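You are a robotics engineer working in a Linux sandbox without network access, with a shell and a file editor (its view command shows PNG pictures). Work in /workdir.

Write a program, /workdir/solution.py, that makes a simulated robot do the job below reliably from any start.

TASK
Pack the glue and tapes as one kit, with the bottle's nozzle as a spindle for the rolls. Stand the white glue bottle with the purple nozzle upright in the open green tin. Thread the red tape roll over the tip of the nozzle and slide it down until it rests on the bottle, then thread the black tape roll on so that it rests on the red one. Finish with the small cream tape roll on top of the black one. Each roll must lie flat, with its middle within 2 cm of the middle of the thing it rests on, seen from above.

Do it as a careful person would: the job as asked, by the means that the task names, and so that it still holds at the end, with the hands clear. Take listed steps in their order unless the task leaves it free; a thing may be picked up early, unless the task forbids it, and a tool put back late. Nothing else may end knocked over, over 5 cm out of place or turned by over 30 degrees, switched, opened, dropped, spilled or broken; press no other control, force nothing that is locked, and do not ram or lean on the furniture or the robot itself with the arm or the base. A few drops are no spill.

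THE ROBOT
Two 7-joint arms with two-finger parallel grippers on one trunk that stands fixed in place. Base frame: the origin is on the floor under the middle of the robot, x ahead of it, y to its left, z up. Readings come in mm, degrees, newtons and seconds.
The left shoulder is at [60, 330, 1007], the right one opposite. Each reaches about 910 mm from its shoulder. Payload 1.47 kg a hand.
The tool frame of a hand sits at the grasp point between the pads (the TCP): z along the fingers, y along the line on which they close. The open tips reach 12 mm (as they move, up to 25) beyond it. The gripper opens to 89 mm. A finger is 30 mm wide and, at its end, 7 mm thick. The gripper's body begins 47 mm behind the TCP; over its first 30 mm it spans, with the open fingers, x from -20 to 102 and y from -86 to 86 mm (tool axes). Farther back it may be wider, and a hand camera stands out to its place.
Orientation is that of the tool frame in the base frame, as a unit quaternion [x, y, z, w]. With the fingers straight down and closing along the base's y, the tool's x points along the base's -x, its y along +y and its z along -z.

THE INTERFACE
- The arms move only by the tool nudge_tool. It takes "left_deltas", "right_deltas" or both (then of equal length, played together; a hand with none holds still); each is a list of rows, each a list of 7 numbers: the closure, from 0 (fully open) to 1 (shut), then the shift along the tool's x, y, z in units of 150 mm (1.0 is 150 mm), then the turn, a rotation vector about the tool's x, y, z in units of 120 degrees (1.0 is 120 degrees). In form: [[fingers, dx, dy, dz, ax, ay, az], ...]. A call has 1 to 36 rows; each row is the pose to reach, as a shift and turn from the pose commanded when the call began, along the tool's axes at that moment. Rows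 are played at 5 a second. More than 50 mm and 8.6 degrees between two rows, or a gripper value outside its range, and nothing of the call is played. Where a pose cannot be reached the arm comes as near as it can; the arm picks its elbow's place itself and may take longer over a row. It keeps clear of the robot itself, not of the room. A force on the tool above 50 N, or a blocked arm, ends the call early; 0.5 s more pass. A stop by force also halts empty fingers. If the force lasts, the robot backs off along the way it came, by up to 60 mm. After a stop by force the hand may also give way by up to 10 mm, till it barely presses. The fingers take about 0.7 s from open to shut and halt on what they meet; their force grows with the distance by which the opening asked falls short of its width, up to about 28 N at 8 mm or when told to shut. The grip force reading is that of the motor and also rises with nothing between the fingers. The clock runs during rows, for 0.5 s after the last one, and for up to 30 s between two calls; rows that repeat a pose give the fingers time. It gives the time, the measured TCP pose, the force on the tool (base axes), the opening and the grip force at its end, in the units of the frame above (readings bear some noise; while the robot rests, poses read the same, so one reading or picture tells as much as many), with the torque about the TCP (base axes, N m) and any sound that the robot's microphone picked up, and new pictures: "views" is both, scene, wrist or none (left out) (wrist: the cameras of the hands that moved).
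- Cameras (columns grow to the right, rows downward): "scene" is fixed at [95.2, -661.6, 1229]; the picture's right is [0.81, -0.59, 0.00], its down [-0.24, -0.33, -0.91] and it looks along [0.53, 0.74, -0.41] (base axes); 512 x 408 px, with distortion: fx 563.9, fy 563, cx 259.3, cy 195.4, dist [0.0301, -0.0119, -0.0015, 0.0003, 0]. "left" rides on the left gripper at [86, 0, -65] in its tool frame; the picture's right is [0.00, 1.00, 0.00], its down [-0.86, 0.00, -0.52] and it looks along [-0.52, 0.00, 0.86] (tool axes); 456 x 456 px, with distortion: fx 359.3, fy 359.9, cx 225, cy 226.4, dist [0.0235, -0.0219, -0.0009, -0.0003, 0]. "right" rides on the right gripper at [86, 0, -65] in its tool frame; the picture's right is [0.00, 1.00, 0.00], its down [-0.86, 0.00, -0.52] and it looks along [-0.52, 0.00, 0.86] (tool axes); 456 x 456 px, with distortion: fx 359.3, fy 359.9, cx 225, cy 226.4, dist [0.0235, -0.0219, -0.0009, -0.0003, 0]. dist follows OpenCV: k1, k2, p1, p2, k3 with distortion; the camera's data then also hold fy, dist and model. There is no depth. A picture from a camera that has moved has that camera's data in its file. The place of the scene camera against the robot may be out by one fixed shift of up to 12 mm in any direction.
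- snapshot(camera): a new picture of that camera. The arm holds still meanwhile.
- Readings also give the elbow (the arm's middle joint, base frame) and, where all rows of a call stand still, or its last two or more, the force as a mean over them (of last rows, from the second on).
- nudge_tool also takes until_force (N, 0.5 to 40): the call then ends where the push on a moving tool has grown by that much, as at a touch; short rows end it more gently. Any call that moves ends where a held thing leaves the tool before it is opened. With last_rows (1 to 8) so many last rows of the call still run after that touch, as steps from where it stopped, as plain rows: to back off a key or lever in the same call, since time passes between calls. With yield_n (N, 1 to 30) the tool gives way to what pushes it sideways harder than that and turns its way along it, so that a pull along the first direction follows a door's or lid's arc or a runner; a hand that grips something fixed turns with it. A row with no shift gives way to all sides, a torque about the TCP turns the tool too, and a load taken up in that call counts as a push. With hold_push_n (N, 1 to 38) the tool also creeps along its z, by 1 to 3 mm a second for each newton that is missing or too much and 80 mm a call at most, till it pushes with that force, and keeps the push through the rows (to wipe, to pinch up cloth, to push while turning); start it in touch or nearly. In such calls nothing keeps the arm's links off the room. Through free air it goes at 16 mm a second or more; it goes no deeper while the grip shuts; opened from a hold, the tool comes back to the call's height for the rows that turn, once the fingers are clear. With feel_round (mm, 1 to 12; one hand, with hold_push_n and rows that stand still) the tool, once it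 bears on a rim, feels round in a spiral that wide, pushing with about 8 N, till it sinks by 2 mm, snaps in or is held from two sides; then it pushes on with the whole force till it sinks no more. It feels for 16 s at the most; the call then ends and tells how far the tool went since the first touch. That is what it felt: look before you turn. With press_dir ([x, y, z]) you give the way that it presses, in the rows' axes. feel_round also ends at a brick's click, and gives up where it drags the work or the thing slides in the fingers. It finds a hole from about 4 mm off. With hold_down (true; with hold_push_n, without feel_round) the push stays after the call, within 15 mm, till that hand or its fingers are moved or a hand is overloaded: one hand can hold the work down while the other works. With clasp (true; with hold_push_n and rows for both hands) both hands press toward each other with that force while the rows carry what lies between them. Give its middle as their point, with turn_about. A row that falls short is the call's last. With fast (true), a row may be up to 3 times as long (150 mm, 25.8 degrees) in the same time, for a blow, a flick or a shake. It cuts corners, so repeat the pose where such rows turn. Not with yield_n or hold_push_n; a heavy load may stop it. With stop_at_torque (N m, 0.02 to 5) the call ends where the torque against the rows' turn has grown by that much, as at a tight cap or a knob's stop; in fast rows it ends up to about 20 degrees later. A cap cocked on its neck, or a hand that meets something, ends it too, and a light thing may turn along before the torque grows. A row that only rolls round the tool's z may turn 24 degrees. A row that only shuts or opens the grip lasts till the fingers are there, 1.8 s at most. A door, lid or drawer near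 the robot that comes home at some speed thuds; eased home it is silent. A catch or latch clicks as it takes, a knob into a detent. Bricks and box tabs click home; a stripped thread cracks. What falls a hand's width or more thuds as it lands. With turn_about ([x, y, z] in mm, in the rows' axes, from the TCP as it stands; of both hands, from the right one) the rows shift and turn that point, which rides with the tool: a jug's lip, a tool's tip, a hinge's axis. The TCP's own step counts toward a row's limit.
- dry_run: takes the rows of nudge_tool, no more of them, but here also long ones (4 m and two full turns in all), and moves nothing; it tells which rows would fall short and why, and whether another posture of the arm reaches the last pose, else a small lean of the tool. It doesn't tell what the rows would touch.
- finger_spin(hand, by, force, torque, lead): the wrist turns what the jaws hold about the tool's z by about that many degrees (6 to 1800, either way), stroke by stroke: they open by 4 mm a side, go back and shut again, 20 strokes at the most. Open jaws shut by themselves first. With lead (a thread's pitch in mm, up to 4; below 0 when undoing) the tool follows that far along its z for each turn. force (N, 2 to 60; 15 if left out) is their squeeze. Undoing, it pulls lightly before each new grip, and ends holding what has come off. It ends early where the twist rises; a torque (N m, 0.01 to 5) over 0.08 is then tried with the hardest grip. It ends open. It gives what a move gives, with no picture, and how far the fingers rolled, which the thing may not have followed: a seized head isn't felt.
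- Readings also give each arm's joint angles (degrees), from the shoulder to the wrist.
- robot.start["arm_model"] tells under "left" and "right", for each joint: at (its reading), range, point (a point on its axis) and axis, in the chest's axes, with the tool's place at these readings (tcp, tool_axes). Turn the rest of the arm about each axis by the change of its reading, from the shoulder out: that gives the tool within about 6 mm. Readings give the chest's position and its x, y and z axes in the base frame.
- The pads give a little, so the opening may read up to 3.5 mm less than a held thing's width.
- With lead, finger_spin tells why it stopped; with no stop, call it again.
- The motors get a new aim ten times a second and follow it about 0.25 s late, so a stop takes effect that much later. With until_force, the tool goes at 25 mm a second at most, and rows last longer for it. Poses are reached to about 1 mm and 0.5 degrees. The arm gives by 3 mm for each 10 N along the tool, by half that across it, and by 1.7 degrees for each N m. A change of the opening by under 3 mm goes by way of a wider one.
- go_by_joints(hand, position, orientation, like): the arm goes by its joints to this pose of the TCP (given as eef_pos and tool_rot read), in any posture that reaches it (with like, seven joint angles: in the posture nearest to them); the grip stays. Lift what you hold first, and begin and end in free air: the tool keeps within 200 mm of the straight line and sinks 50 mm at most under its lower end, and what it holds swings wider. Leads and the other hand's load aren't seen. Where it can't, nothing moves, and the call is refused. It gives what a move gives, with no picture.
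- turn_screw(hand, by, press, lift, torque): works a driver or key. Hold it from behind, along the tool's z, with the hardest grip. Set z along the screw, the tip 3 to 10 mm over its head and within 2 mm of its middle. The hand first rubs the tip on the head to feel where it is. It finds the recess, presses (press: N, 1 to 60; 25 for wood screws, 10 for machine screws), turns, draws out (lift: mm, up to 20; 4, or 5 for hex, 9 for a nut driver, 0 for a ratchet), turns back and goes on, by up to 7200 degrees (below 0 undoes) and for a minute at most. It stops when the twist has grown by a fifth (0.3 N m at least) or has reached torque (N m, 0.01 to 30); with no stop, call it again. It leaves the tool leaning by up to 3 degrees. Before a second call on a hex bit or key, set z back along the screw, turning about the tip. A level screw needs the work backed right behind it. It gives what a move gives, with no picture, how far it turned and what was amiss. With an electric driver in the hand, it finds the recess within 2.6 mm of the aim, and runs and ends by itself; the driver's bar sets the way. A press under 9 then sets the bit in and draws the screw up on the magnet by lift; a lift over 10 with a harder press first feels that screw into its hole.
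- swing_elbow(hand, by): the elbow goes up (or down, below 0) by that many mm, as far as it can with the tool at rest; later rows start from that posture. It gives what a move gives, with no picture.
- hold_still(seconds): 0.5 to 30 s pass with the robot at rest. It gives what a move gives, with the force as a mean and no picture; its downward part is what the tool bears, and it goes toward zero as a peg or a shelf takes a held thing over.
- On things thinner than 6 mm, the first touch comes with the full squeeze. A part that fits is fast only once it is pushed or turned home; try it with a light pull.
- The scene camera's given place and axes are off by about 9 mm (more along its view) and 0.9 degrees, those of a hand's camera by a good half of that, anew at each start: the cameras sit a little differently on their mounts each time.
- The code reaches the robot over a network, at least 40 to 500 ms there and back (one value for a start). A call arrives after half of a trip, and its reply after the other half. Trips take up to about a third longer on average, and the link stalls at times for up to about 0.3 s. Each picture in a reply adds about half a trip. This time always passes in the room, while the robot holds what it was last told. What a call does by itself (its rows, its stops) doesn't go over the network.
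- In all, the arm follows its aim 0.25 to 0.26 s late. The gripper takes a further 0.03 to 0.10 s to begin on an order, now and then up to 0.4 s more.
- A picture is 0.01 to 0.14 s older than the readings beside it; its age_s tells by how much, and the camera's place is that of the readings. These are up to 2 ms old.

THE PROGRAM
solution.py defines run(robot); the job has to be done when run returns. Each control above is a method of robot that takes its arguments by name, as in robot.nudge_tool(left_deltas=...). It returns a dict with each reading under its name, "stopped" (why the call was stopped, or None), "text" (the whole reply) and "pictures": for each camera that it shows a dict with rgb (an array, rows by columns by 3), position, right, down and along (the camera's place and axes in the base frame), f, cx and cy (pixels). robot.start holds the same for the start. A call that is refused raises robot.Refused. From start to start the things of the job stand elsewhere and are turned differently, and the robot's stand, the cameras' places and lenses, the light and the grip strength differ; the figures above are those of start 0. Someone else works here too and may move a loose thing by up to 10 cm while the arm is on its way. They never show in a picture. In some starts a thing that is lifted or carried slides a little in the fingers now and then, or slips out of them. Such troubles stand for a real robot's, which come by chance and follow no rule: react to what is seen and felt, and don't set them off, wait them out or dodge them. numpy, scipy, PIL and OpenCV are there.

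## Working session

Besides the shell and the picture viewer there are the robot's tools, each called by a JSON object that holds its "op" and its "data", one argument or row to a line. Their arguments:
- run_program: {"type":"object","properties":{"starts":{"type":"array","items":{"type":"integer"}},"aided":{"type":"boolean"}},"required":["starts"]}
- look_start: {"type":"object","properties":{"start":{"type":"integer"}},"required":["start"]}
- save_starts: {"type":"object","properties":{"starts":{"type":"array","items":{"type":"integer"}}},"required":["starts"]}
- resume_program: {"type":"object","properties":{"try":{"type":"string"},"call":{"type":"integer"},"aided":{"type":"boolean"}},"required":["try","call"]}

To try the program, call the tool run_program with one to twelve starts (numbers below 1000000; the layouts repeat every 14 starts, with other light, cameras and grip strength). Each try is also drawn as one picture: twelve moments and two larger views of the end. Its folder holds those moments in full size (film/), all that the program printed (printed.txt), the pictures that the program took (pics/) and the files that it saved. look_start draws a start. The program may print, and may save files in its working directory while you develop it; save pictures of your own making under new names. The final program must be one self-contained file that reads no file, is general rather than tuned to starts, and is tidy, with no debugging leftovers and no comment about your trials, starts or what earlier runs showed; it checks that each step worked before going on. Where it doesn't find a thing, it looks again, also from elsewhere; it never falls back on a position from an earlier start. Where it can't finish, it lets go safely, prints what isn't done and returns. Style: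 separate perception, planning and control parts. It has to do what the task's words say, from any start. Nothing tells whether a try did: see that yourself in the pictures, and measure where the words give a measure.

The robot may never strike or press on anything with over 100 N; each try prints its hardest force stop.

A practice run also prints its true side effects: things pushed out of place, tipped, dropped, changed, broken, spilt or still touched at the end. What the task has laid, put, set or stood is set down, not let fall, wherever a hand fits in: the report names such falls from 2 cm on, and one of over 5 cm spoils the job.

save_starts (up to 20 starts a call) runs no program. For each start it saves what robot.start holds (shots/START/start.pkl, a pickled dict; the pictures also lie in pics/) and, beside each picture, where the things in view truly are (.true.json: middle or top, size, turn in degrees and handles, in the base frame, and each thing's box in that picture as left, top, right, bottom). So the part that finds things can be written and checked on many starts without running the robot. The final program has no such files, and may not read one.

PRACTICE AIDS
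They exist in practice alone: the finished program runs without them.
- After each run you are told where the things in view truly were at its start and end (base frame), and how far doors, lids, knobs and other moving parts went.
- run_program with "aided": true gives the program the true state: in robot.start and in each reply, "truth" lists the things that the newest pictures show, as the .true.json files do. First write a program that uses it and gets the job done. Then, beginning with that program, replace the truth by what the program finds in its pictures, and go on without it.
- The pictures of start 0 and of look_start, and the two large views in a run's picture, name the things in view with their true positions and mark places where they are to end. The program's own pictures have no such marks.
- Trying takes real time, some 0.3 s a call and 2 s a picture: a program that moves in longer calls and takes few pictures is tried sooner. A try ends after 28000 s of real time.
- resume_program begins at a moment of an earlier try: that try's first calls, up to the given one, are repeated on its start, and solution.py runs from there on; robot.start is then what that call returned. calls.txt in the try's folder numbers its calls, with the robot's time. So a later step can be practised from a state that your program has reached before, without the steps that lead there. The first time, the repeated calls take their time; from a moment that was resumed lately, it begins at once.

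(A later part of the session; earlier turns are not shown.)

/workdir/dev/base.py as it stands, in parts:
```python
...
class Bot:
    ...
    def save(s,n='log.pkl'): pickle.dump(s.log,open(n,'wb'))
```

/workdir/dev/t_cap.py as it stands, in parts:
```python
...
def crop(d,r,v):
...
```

{"op": "run_program", "data": {
  "starts": [54,55,1054,2069,3110,4127,5200,6303,7418,8521,9646,10791]
}}

```text
start 54: the program ran to its end; ended at 320 s after 114 calls; force stops 0; side effects: tape red tipped; picture: runs/021_start54/film.png
truly, at the start (base frame, mm): glue bottle middle [819.0, -393.0, 820.0], turned -106.0 degrees; battery tin top [625.0, 189.0, 754.0], turned 113.0 degrees; insulating tape middle [838.0, 255.0, 759.0], turned 101.0 degrees; insulating tape middle [632.0, 410.0, 759.0], turned 16.0 degrees; paper tape roll middle [599.0, -56.0, 760.0], turned -124.0 degrees
truly, at the end (base frame, mm): glue bottle middle [626.0, 189.0, 824.0], turned -59.0 degrees; insulating tape middle [626.0, 189.0, 845.0], turned -83.0 degrees; insulating tape middle [627.0, 189.0, 864.0], turned 3.0 degrees; paper tape roll middle [627.0, 189.0, 884.0], turned -101.0 degrees; battery tin middle [625.0, 189.0, 775.0], turned 113.0 degrees
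truly, parts that move: transmitter power switch slides from 0 (shut) to 8 (open) mm: 0 at the start, 0 to 0 on the way, 0 at the end; front right motor turns from 0 (shut) to 360 (open) degrees: -0 at the start, -0 to -0 on the way, -0 at the end; yaw trim slider slides from -8 (shut) to 8 (open) mm: -0 at the start, -0 to -0 on the way, -0 at the end; throttle stick turns from -24 (shut) to 24 (open) degrees: -24 at the start, -24 to -24 on the way, -24 at the end; roll gimbal turns from 0 (shut) to 24 (open) degrees: -0 at the start, -0 to -0 on the way, -0 at the end; sprung minus contact slides from 0 (shut) to 5 (open) mm: -0 at the start, -0 to -0 on the way, -0 at the end; kitchen scale tare button slides from 0 (shut) to 2 (open) mm: -0 at the start, -0 to -0 on the way, -0 at the end; test button slides from 0 (shut) to 3 (open) mm: -0 at the start, -0 to -0 on the way, -0 at the end
While threading the red roll onto the bottle: it slipped out of the fingers.

start 55: the program ran to its end; ended at 287 s after 104 calls; force stops 0; side effects: none; picture: runs/021_start55/film.png
truly, at the start (base frame, mm): glue bottle middle [723.0, -466.0, 820.0], turned 110.0 degrees; battery tin top [682.0, -139.0, 754.0], turned -122.0 degrees; insulating tape middle [869.0, 171.0, 759.0], turned -8.0 degrees; insulating tape middle [662.0, 149.0, 759.0], turned 118.0 degrees; paper tape roll middle [730.0, -353.0, 760.0], turned 41.0 degrees
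truly, at the end (base frame, mm): glue bottle middle [681.0, -138.0, 824.0], turned 139.0 degrees; battery tin top [682.0, -139.0, 754.0], turned -122.0 degrees; insulating tape middle [681.0, -138.0, 844.0], turned -33.0 degrees; insulating tape middle [682.0, -138.0, 863.0], turned 98.0 degrees; paper tape roll middle [682.0, -138.0, 883.0], turned 59.0 degrees
truly, parts that move: transmitter power switch slides from 0 (shut) to 8 (open) mm: 0 at the start, 0 to 0 on the way, 0 at the end; roll trim slider slides from -8 (shut) to 8 (open) mm: -0 at the start, -0 to -0 on the way, -0 at the end; pitch stick turns from 0 (shut) to 24 (open) degrees: 0 at the start, 0 to 0 on the way, 0 at the end; pitch trim slider slides from -8 (shut) to 8 (open) mm: -0 at the start, -0 to -0 on the way, -0 at the end; roll gimbal turns from 0 (shut) to 24 (open) degrees: -0 at the start, -0 to -0 on the way, -0 at the end; right channel knob turns from 0 (shut) to 270 (open) degrees: 0 at the start, 0 to 0 on the way, 0 at the end; bind button slides from 0 (shut) to 2 (open) mm: -0 at the start, -0 to -0 on the way, -0 at the end; yaw trim slider slides from -8 (shut) to 8 (open) mm: -0 at the start, -0 to -0 on the way, -0 at the end

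start 1054: the program ran to its end; ended at 303 s after 111 calls; force stops 0; side effects: none; picture: runs/021_start1054/film.png
truly, at the start (base frame, mm): glue bottle middle [715.0, -363.0, 820.0], turned -178.0 degrees; battery tin top [666.0, 21.0, 754.0], turned -125.0 degrees; insulating tape middle [671.0, 258.0, 759.0], turned 140.0 degrees; insulating tape middle [862.0, 298.0, 759.0], turned -89.0 degrees; paper tape roll middle [698.0, -278.0, 760.0], turned 83.0 degrees
truly, at the end (base frame, mm): glue bottle middle [667.0, 22.0, 824.0], turned -141.0 degrees; battery tin top [666.0, 21.0, 754.0], turned -125.0 degrees; insulating tape middle [667.0, 22.0, 845.0], turned 108.0 degrees; insulating tape middle [667.0, 22.0, 864.0], turned -109.0 degrees; paper tape roll middle [667.0, 21.0, 884.0], turned 104.0 degrees
truly, parts that move: transmitter power switch slides from 0 (shut) to 8 (open) mm: 0 at the start, 0 to 0 on the way, 0 at the end; front right motor turns from 0 (shut) to 360 (open) degrees: -0 at the start, -0 to -0 on the way, -0 at the end; pitch stick turns from 0 (shut) to 24 (open) degrees: 0 at the start, 0 to 0 on the way, 0 at the end; pitch trim slider slides from -8 (shut) to 8 (open) mm: -0 at the start, -0 to -0 on the way, -0 at the end; roll gimbal turns from 0 (shut) to 24 (open) degrees: -0 at the start, -0 to -0 on the way, -0 at the end; yaw gimbal turns from 0 (shut) to 24 (open) degrees: -0 at the start, -0 to -0 on the way, -0 at the end; right channel knob turns from 0 (shut) to 270 (open) degrees: 0 at the start, 0 to 0 on the way, 0 at the end; antenna turns from 0 (shut) to 90 (open) degrees: 0 at the start, 0 to 0 on the way, 0 at the end
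While standing the glue bottle in the tin: it slipped out of the fingers.

start 2069: the program ran to its end; ended at 278 s after 92 calls; force stops 0; side effects: none; picture: runs/021_start2069/film.png
truly, at the start (base frame, mm): glue bottle middle [668.0, -79.0, 820.0], turned -65.0 degrees; battery tin top [525.0, 64.0, 754.0], turned 20.0 degrees; insulating tape middle [580.0, 314.0, 759.0], turned 139.0 degrees; insulating tape middle [640.0, 454.0, 759.0], turned -107.0 degrees; paper tape roll middle [594.0, -70.0, 760.0], turned 28.0 degrees; battery tin middle [525.0, 64.0, 775.0], turned 20.0 degrees
truly, at the end (base frame, mm): glue bottle middle [525.0, 63.0, 824.0], turned -47.0 degrees; battery tin top [525.0, 64.0, 754.0], turned 20.0 degrees; insulating tape middle [525.0, 63.0, 845.0], turned 107.0 degrees; insulating tape middle [527.0, 63.0, 864.0], turned -148.0 degrees; paper tape roll middle [526.0, 64.0, 884.0], turned 40.0 degrees
truly, parts that move: transmitter power switch slides from 0 (shut) to 8 (open) mm: 0 at the start, 0 to 0 on the way, 0 at the end; roll trim slider slides from -8 (shut) to 8 (open) mm: -0 at the start, -0 to -0 on the way, -0 at the end; pitch stick turns from 0 (shut) to 24 (open) degrees: 0 at the start, 0 to 0 on the way, 0 at the end; pitch trim slider slides from -8 (shut) to 8 (open) mm: -0 at the start, -0 to -0 on the way, -0 at the end; roll gimbal turns from 0 (shut) to 24 (open) degrees: -0 at the start, -0 to -0 on the way, -0 at the end; front right motor turns from 0 (shut) to 360 (open) degrees: -0 at the start, -0 to -0 on the way, -0 at the end; yaw trim slider slides from -8 (shut) to 8 (open) mm: -0 at the start, -0 to -0 on the way, -0 at the end; bind button slides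 from 0 (shut) to 2 (open) mm: -0 at the start, -0 to -0 on the way, -0 at the end

start 3110: the program ran to its end; ended at 267 s after 101 calls; force stops 0; side effects: none; picture: runs/021_start3110/film.png
truly, at the start (base frame, mm): glue bottle middle [695.0, -245.0, 820.0], turned -152.0 degrees; battery tin top [582.0, 17.0, 754.0], turned -19.0 degrees; insulating tape middle [649.0, 161.0, 759.0], turned 13.0 degrees; insulating tape middle [542.0, 185.0, 759.0], turned 25.0 degrees; paper tape roll middle [534.0, -112.0, 760.0], turned -95.0 degrees; battery tin middle [582.0, 17.0, 775.0], turned -19.0 degrees
truly, at the end (base frame, mm): glue bottle middle [583.0, 18.0, 824.0], turned -126.0 degrees; battery tin top [582.0, 17.0, 754.0], turned -18.0 degrees; insulating tape middle [583.0, 18.0, 845.0], turned -11.0 degrees; insulating tape middle [582.0, 17.0, 864.0], turned 11.0 degrees; paper tape roll middle [582.0, 16.0, 884.0], turned -85.0 degrees
truly, parts that move: transmitter power switch slides from 0 (shut) to 8 (open) mm: 0 at the start, 0 to 0 on the way, 0 at the end

start 4127: the program ran to its end; ended at 251 s after 92 calls; force stops 0; side effects: none; picture: runs/021_start4127/film.png
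truly, at the start (base frame, mm): glue bottle middle [668.0, -79.0, 820.0], turned -65.0 degrees; battery tin top [525.0, 64.0, 754.0], turned 20.0 degrees; insulating tape middle [580.0, 314.0, 759.0], turned 139.0 degrees; insulating tape middle [640.0, 454.0, 759.0], turned -107.0 degrees; paper tape roll middle [594.0, -70.0, 760.0], turned 28.0 degrees; battery tin middle [525.0, 64.0, 775.0], turned 20.0 degrees
truly, at the end (base frame, mm): glue bottle middle [524.0, 64.0, 824.0], turned -45.0 degrees; battery tin top [525.0, 64.0, 754.0], turned 20.0 degrees; insulating tape middle [524.0, 64.0, 845.0], turned 109.0 degrees; insulating tape middle [525.0, 65.0, 864.0], turned -145.0 degrees; paper tape roll middle [525.0, 67.0, 884.0], turned 42.0 degrees
truly, parts that move: transmitter power switch slides from 0 (shut) to 8 (open) mm: 0 at the start, 0 to 0 on the way, 0 at the end; roll trim slider slides from -8 (shut) to 8 (open) mm: -0 at the start, -0 to -0 on the way, -0 at the end; pitch stick turns from 0 (shut) to 24 (open) degrees: 0 at the start, 0 to 0 on the way, 0 at the end; pitch trim slider slides from -8 (shut) to 8 (open) mm: -0 at the start, -0 to -0 on the way, -0 at the end; roll gimbal turns from 0 (shut) to 24 (open) degrees: -0 at the start, -0 to -0 on the way, -0 at the end; front right motor turns from 0 (shut) to 360 (open) degrees: -0 at the start, -0 to -0 on the way, -0 at the end; yaw trim slider slides from -8 (shut) to 8 (open) mm: -0 at the start, -0 to -0 on the way, -0 at the end; bind button slides from 0 (shut) to 2 (open) mm: -0 at the start, -0 to -0 on the way, -0 at the end

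start 5200: the program ran to its end; ended at 279 s after 104 calls; force stops 0; side effects: none; picture: runs/021_start5200/film.png
truly, at the start (base frame, mm): glue bottle middle [803.0, -406.0, 820.0], turned 103.0 degrees; battery tin top [720.0, 20.0, 754.0], turned -90.0 degrees; insulating tape middle [596.0, 106.0, 759.0], turned -110.0 degrees; insulating tape middle [858.0, 306.0, 759.0], turned 62.0 degrees; paper tape roll middle [570.0, -190.0, 760.0], turned 6.0 degrees
truly, at the end (base frame, mm): glue bottle middle [720.0, 19.0, 824.0], turned 138.0 degrees; battery tin top [720.0, 20.0, 754.0], turned -90.0 degrees; insulating tape middle [720.0, 19.0, 845.0], turned -112.0 degrees; insulating tape middle [720.0, 19.0, 864.0], turned 38.0 degrees; paper tape roll middle [720.0, 20.0, 884.0], turned 20.0 degrees
truly, parts that move: transmitter power switch slides from 0 (shut) to 8 (open) mm: 0 at the start, 0 to 0 on the way, 0 at the end; roll trim slider slides from -8 (shut) to 8 (open) mm: -0 at the start, -0 to -0 on the way, -0 at the end; bind button slides from 0 (shut) to 2 (open) mm: -0 at the start, -0 to -0 on the way, -0 at the end; pitch stick turns from 0 (shut) to 24 (open) degrees: 0 at the start, 0 to 0 on the way, 0 at the end; roll gimbal turns from 0 (shut) to 24 (open) degrees: -0 at the start, -0 to -0 on the way, -0 at the end; pitch trim slider slides from -8 (shut) to 8 (open) mm: -0 at the start, -0 to -0 on the way, -0 at the end; sprung minus contact slides from 0 (shut) to 5 (open) mm: -0 at the start, -0 to -0 on the way, -0 at the end; kitchen scale tare button slides from 0 (shut) to 2 (open) mm: -0 at the start, -0 to -0 on the way, -0 at the end

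start 6303: the program ran to its end; ended at 296 s after 109 calls; force stops 0; side effects: none; picture: runs/021_start6303/film.png
truly, at the start (base frame, mm): glue bottle middle [688.0, -200.0, 820.0], turned -25.0 degrees; battery tin top [574.0, 137.0, 754.0], turned 73.0 degrees; insulating tape middle [725.0, 217.0, 759.0], turned -143.0 degrees; insulating tape middle [615.0, 481.0, 759.0], turned 59.0 degrees; paper tape roll middle [553.0, -222.0, 760.0], turned -76.0 degrees; battery tin middle [574.0, 137.0, 775.0], turned 73.0 degrees
truly, at the end (base frame, mm): glue bottle middle [576.0, 136.0, 824.0], turned 6.0 degrees; battery tin top [574.0, 137.0, 754.0], turned 73.0 degrees; insulating tape middle [576.0, 136.0, 845.0], turned -154.0 degrees; insulating tape middle [576.0, 135.0, 864.0], turned 25.0 degrees; paper tape roll middle [577.0, 137.0, 884.0], turned -40.0 degrees; battery tin middle [574.0, 137.0, 775.0], turned 73.0 degrees
truly, parts that move: transmitter power switch slides from 0 (shut) to 8 (open) mm: 0 at the start, 0 to 0 on the way, 0 at the end; pitch stick turns from 0 (shut) to 24 (open) degrees: 0 at the start, 0 to 0 on the way, 0 at the end; roll trim slider slides from -8 (shut) to 8 (open) mm: -0 at the start, -0 to -0 on the way, -0 at the end; roll gimbal turns from 0 (shut) to 24 (open) degrees: -0 at the start, -0 to -0 on the way, -0 at the end; bind button slides from 0 (shut) to 2 (open) mm: -0 at the start, -0 to -0 on the way, -0 at the end; pitch trim slider slides from -8 (shut) to 8 (open) mm: -0 at the start, -0 to -0 on the way, -0 at the end; yaw trim slider slides from -8 (shut) to 8 (open) mm: -0 at the start, -0 to -0 on the way, -0 at the end; throttle stick turns from -24 (shut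) to 24 (open) degrees: -24 at the start, -24 to -24 on the way, -24 at the end
While threading the black roll onto the red one: it slipped out of the fingers.

start 7418: the program ran to its end; ended at 298 s after 103 calls; force stops 0; side effects: none; picture: runs/021_start7418/film.png
truly, at the start (base frame, mm): glue bottle middle [819.0, -393.0, 820.0], turned -106.0 degrees; battery tin top [625.0, 189.0, 754.0], turned 113.0 degrees; insulating tape middle [838.0, 255.0, 759.0], turned 101.0 degrees; insulating tape middle [632.0, 410.0, 759.0], turned 16.0 degrees; paper tape roll middle [599.0, -56.0, 760.0], turned -124.0 degrees; battery tin middle [625.0, 189.0, 775.0], turned 113.0 degrees
truly, at the end (base frame, mm): glue bottle middle [626.0, 189.0, 824.0], turned -59.0 degrees; insulating tape middle [626.0, 189.0, 845.0], turned 92.0 degrees; insulating tape middle [626.0, 189.0, 864.0], turned 38.0 degrees; paper tape roll middle [626.0, 190.0, 884.0], turned -106.0 degrees; battery tin middle [625.0, 189.0, 775.0], turned 113.0 degrees
truly, parts that move: transmitter power switch slides from 0 (shut) to 8 (open) mm: 0 at the start, 0 to 0 on the way, 0 at the end; yaw trim slider slides from -8 (shut) to 8 (open) mm: -0 at the start, -0 to -0 on the way, -0 at the end; roll trim slider slides from -8 (shut) to 8 (open) mm: -0 at the start, -0 to -0 on the way, -0 at the end; pitch stick turns from 0 (shut) to 24 (open) degrees: 0 at the start, 0 to 0 on the way, 0 at the end; sprung minus contact slides from 0 (shut) to 5 (open) mm: -0 at the start, -0 to -0 on the way, -0 at the end; test button slides from 0 (shut) to 3 (open) mm: -0 at the start, -0 to -0 on the way, -0 at the end; kitchen scale tare button slides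 from 0 (shut) to 2 (open) mm: -0 at the start, -0 to -0 on the way, -0 at the end; roll gimbal turns from 0 (shut) to 24 (open) degrees: -0 at the start, -0 to -0 on the way, -0 at the end

start 8521: the program ran to its end; ended at 255 s after 105 calls; force stops 0; side effects: none; picture: runs/021_start8521/film.png
truly, at the start (base frame, mm): glue bottle middle [626.0, -53.0, 820.0], turned 173.0 degrees; battery tin top [713.0, 91.0, 754.0], turned 90.0 degrees; insulating tape middle [648.0, 357.0, 759.0], turned 65.0 degrees; insulating tape middle [615.0, 246.0, 759.0], turned -137.0 degrees; paper tape roll middle [653.0, -151.0, 760.0], turned -136.0 degrees; battery tin middle [713.0, 91.0, 775.0], turned 90.0 degrees
truly, at the end (base frame, mm): glue bottle middle [711.0, 90.0, 824.0], turned 180.0 degrees; insulating tape middle [711.0, 90.0, 845.0], turned 41.0 degrees; insulating tape middle [713.0, 89.0, 864.0], turned -122.0 degrees; paper tape roll middle [712.0, 89.0, 884.0], turned -119.0 degrees
truly, parts that move: transmitter power switch slides from 0 (shut) to 8 (open) mm: 0 at the start, 0 to 0 on the way, 0 at the end; front right motor turns from 0 (shut) to 360 (open) degrees: -0 at the start, -0 to -0 on the way, -0 at the end; pitch stick turns from 0 (shut) to 24 (open) degrees: 0 at the start, 0 to 0 on the way, 0 at the end; roll gimbal turns from 0 (shut) to 24 (open) degrees: -0 at the start, -0 to -0 on the way, -0 at the end; pitch trim slider slides from -8 (shut) to 8 (open) mm: -0 at the start, -0 to -0 on the way, -0 at the end; right channel knob turns from 0 (shut) to 270 (open) degrees: 0 at the start, 0 to 0 on the way, 0 at the end; throttle stick turns from -24 (shut) to 24 (open) degrees: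 -24 at the start, -24 to -24 on the way, -24 at the end; throttle trim slider slides from -8 (shut) to 8 (open) mm: -0 at the start, -0 to -0 on the way, -0 at the end

start 9646: the program ran to its end; ended at 276 s after 93 calls; force stops 0; side effects: none; picture: runs/021_start9646/film.png
truly, at the start (base frame, mm): glue bottle middle [535.0, -128.0, 820.0], turned -100.0 degrees; battery tin top [597.0, 68.0, 754.0], turned 46.0 degrees; insulating tape middle [617.0, 265.0, 759.0], turned 96.0 degrees; insulating tape middle [733.0, 253.0, 759.0], turned 41.0 degrees; paper tape roll middle [610.0, -310.0, 760.0], turned 150.0 degrees; battery tin middle [597.0, 68.0, 775.0], turned 46.0 degrees
truly, at the end (base frame, mm): glue bottle middle [598.0, 67.0, 824.0], turned -86.0 degrees; insulating tape middle [598.0, 66.0, 845.0], turned 76.0 degrees; insulating tape middle [598.0, 66.0, 864.0], turned 20.0 degrees; paper tape roll middle [597.0, 67.0, 884.0], turned -177.0 degrees
truly, parts that move: transmitter power switch slides from 0 (shut) to 8 (open) mm: 0 at the start, 0 to 0 on the way, 0 at the end; roll trim slider slides from -8 (shut) to 8 (open) mm: -0 at the start, -0 to -0 on the way, -0 at the end; front right motor turns from 0 (shut) to 360 (open) degrees: -0 at the start, -0 to -0 on the way, -0 at the end; pitch stick turns from 0 (shut) to 24 (open) degrees: 0 at the start, 0 to 0 on the way, 0 at the end; yaw trim slider slides from -8 (shut) to 8 (open) mm: -0 at the start, -0 to -0 on the way, -0 at the end; roll gimbal turns from 0 (shut) to 24 (open) degrees: -0 at the start, -0 to -0 on the way, -0 at the end; throttle stick turns from -24 (shut) to 24 (open) degrees: -24 at the start, -24 to -24 on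 the way, -24 at the end; bind button slides from 0 (shut) to 2 (open) mm: -0 at the start, -0 to -0 on the way, -0 at the end

start 10791: the program ran to its end; ended at 249 s after 92 calls; force stops 0; side effects: none; picture: runs/021_start10791/film.png
truly, at the start (base frame, mm): glue bottle middle [668.0, -79.0, 820.0], turned -65.0 degrees; battery tin top [525.0, 64.0, 754.0], turned 20.0 degrees; insulating tape middle [580.0, 314.0, 759.0], turned 139.0 degrees; insulating tape middle [640.0, 454.0, 759.0], turned -107.0 degrees; paper tape roll middle [594.0, -70.0, 760.0], turned 28.0 degrees; battery tin middle [525.0, 64.0, 775.0], turned 20.0 degrees
truly, at the end (base frame, mm): glue bottle middle [526.0, 63.0, 824.0], turned -48.0 degrees; battery tin top [525.0, 64.0, 754.0], turned 20.0 degrees; insulating tape middle [526.0, 63.0, 845.0], turned 107.0 degrees; insulating tape middle [526.0, 62.0, 864.0], turned -148.0 degrees; paper tape roll middle [525.0, 62.0, 884.0], turned 41.0 degrees
truly, parts that move: transmitter power switch slides from 0 (shut) to 8 (open) mm: 0 at the start, 0 to 0 on the way, 0 at the end; roll trim slider slides from -8 (shut) to 8 (open) mm: -0 at the start, -0 to -0 on the way, -0 at the end; pitch stick turns from 0 (shut) to 24 (open) degrees: 0 at the start, 0 to 0 on the way, 0 at the end; front right motor turns from 0 (shut) to 360 (open) degrees: -0 at the start, -0 to -0 on the way, -0 at the end; right channel knob turns from 0 (shut) to 270 (open) degrees: 0 at the start, 0 to 0 on the way, 0 at the end; throttle stick turns from -24 (shut) to 24 (open) degrees: -24 at the start, -24 to -24 on the way, -24 at the end; sprung minus contact slides from 0 (shut) to 5 (open) mm: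 -0 at the start, -0 to -0 on the way, -0 at the end; front left motor turns from 0 (shut) to 360 (open) degrees: 0 at the start, 0 to 0 on the way, 0 at the end
```

View /workdir/runs/021_start54/film.png

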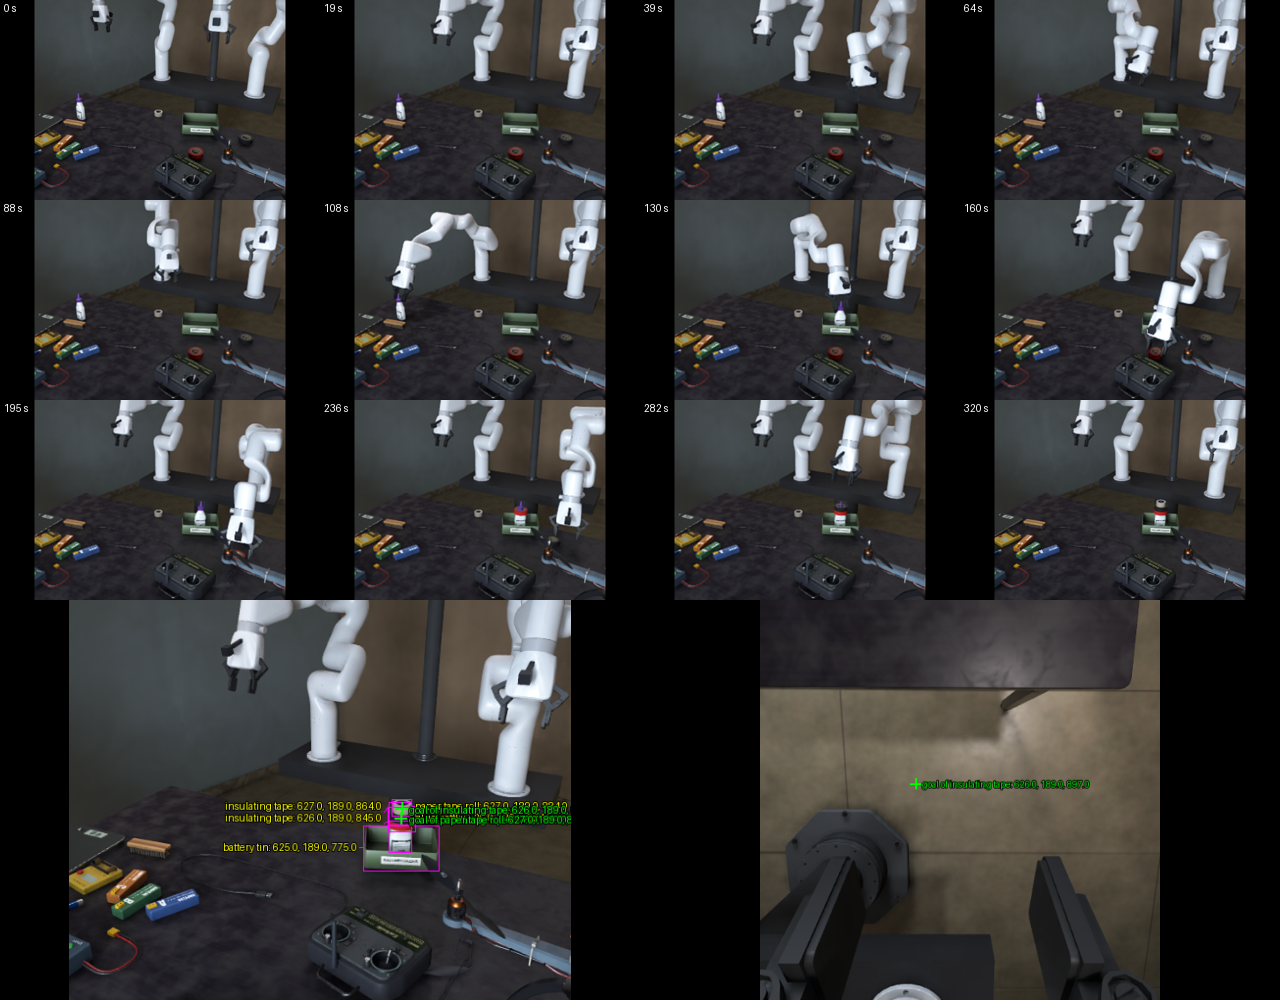

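```bash
cd /workdir; sed -n 40,75p runs/021_start54/calls.txt | cut -c1-150; ls runs/021_start54/pics | grep png | tr '\n' ' '
```

```text
40 143.3 s go_by_joints
41 143.5 s snapshot
42 148.7 s nudge_tool
43 155.7 s nudge_tool
44 160.1 s nudge_tool
45 161.8 s nudge_tool
46 164.3 s nudge_tool
47 165.8 s nudge_tool
48 168.2 s nudge_tool
49 171.2 s nudge_tool
50 175.2 s nudge_tool
51 177.0 s nudge_tool
52 178.8 s go_by_joints
53 179.0 s snapshot
54 182.7 s nudge_tool
55 184.6 s go_by_joints
56 184.8 s snapshot
57 189.2 s nudge_tool
58 194.7 s nudge_tool
59 198.3 s nudge_tool
60 200.0 s nudge_tool
61 201.7 s nudge_tool
62 204.8 s nudge_tool
63 207.4 s nudge_tool
64 209.7 s nudge_tool
65 210.8 s nudge_tool
66 215.7 s nudge_tool
67 217.3 s nudge_tool
68 219.2 s nudge_tool
69 220.2 s nudge_tool
70 222.6 s nudge_tool
71 223.7 s nudge_tool
72 225.7 s go_by_joints
73 225.8 s snapshot
74 230.3 s nudge_tool
75 235.4 s nudge_tool
000_left.png 000_right.png 000_scene.png 004_left.png 008_right.png 011_left.png 012_left.png 014_left.png 016_left.png 018_left.png 024_right.png 025_right.png 027_right.png 029_right.png 031_right.png 036_right.png 037_right.png 039_right.png 041_right.png 044_right.png 046_right.png 047_right.png 054_right.png 060_left.png 061_left.png 063_left.png 066_left.png 069_left.png 070_left.png 072_left.png 075_left.png 079_left.png 080_left.png 081_left.png 084_left.png 086_left.png 089_left.png 091_left.png 095_left.png 099_left.png 100_left.png 101_left.png 103_left.png 108_left.png 109_left.png 111_left.png 113_left.png 115_left.png 118_left.png 120_left.png 123_left.png 129_right.png 130_right.png 131_right.png 133_right.png 136_right.png 138_right.png 140_right.png 144_right.png 
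```

```bash
cd /workdir && python - <<'EOF'
from PIL import Image, ImageDraw
r='runs/021_start54/pics/'
ns=['060_left','061_left','063_left','066_left','069_left','070_left','072_left','075_left','079_left','080_left','081_left','084_left']
W=Image.new('RGB',(4*380,3*380))
for i,n in enumerate(ns):
    im=Image.open(r+n+'.png').convert('RGB').resize((380,380))
    ImageDraw.Draw(im).text((4,4),n,fill=(255,255,0))
    W.paste(im,((i%4)*380,(i//4)*380))
W.save('viz/a.png')
EOF
```

```text
(no output)
```

View /workdir/viz/a.png

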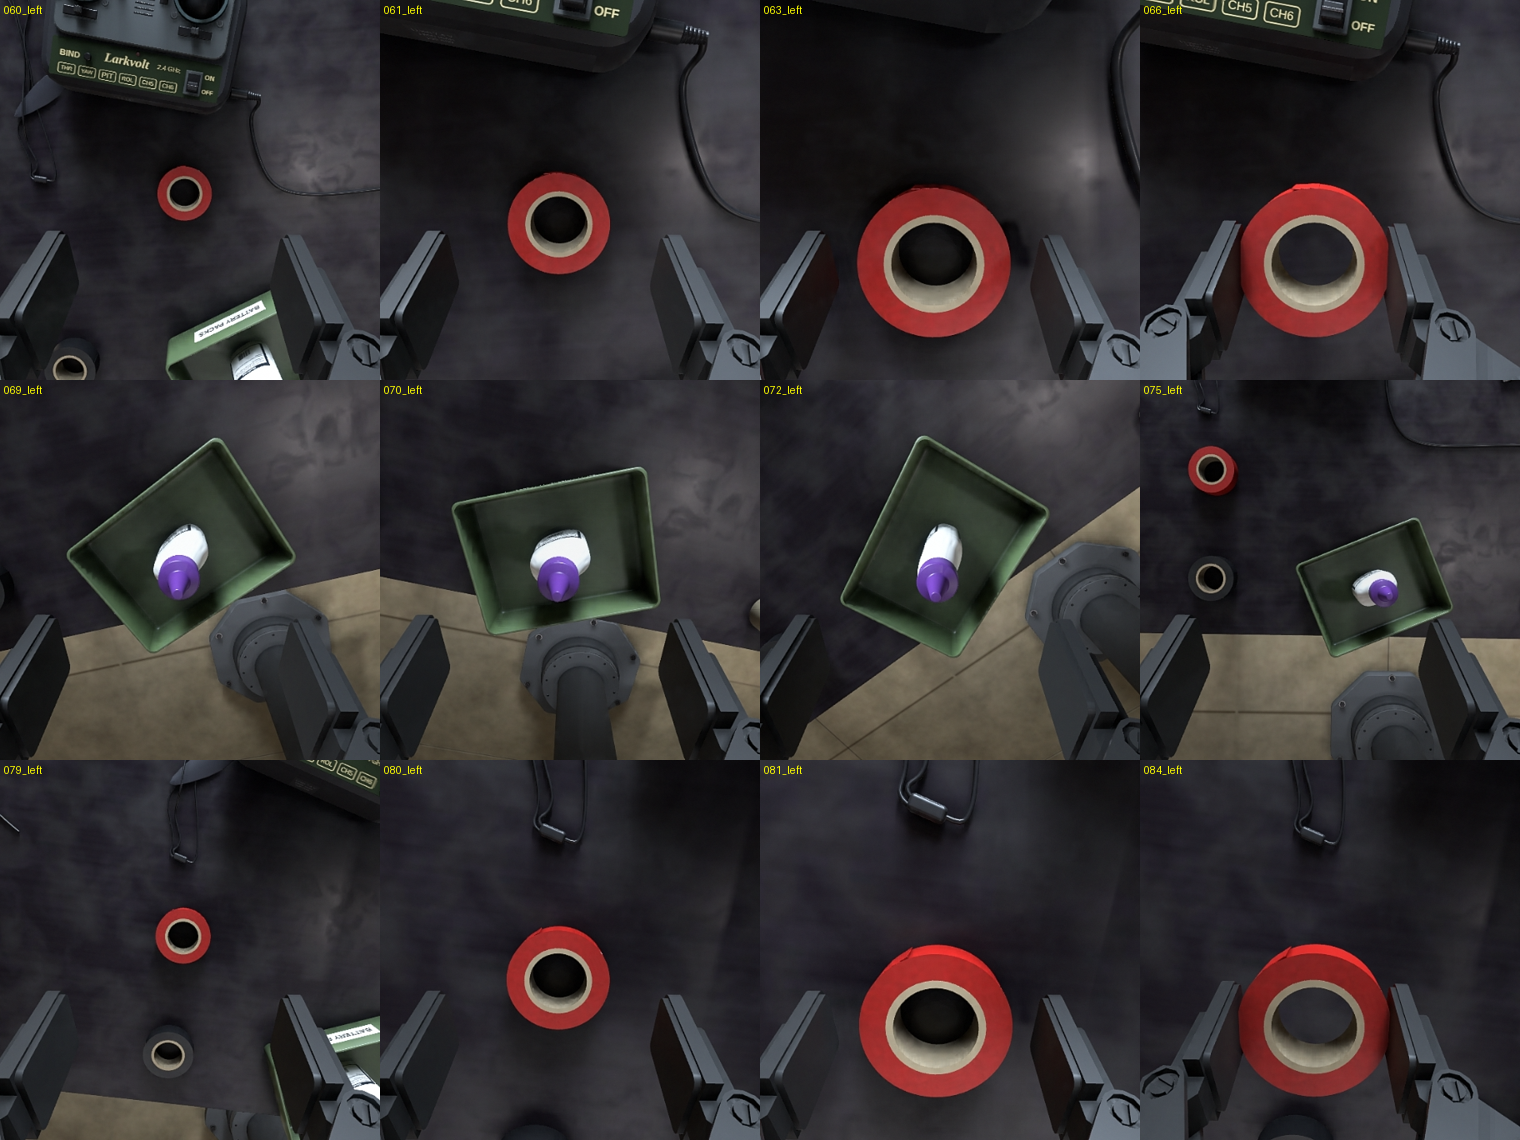

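```bash
cd /workdir && python - <<'EOF'
import glob
from PIL import Image, ImageDraw
ns=[54, 55, 1054, 2069, 3110, 4127, 5200, 6303, 7418, 8521, 9646, 10791]
W=Image.new('RGB',(4*400,3*320))
for i,n in enumerate(ns):
    r=f'runs/021_start{n}'
    im=Image.open(sorted(glob.glob(r+'/film/11_*.png'))[-1]).convert('RGB').resize((400,320))
    w=Image.open(sorted(glob.glob(r+'/pics/*.png'))[-1]).convert('RGB').crop((118,128,338,348)).resize((130,130))
    im.paste(w,(0,0))
    ImageDraw.Draw(im).text((4,4),str(n),fill=(255,255,0))
    W.paste(im,((i%4)*400,(i//4)*320))
W.save('viz/ends.png')
EOF
cmp solution.py runs/021_start54/solution.py && cmp solution.py runs/020_start42/solution.py && echo same; grep -c "" runs/02[01]_*/printed.txt | grep -v ":0"; cat runs/02[01]_*/printed.txt
```

```text
same
runs/020_start51/printed.txt:1
runs/021_start1054/printed.txt:1
runs/021_start54/printed.txt:1
runs/021_start6303/printed.txt:1
While threading the black roll onto the red one: it slipped out of the fingers.
While standing the glue bottle in the tin: it slipped out of the fingers.
While threading the red roll onto the bottle: it slipped out of the fingers.
While threading the black roll onto the red one: it slipped out of the fingers.
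```

View /workdir/viz/ends.png

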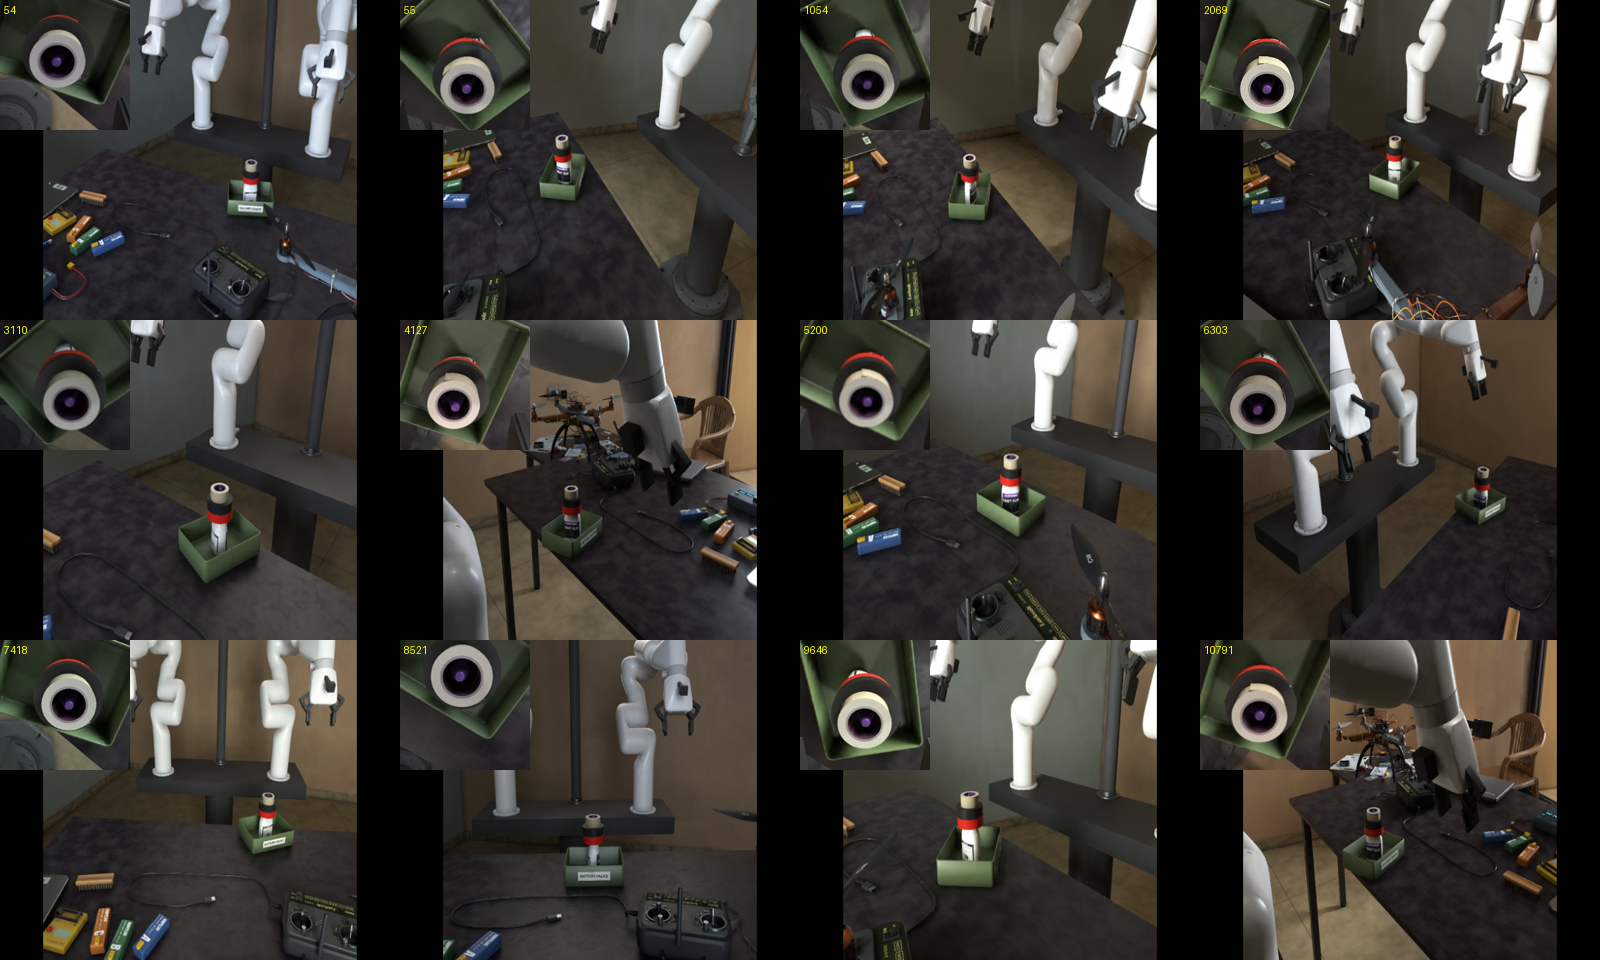

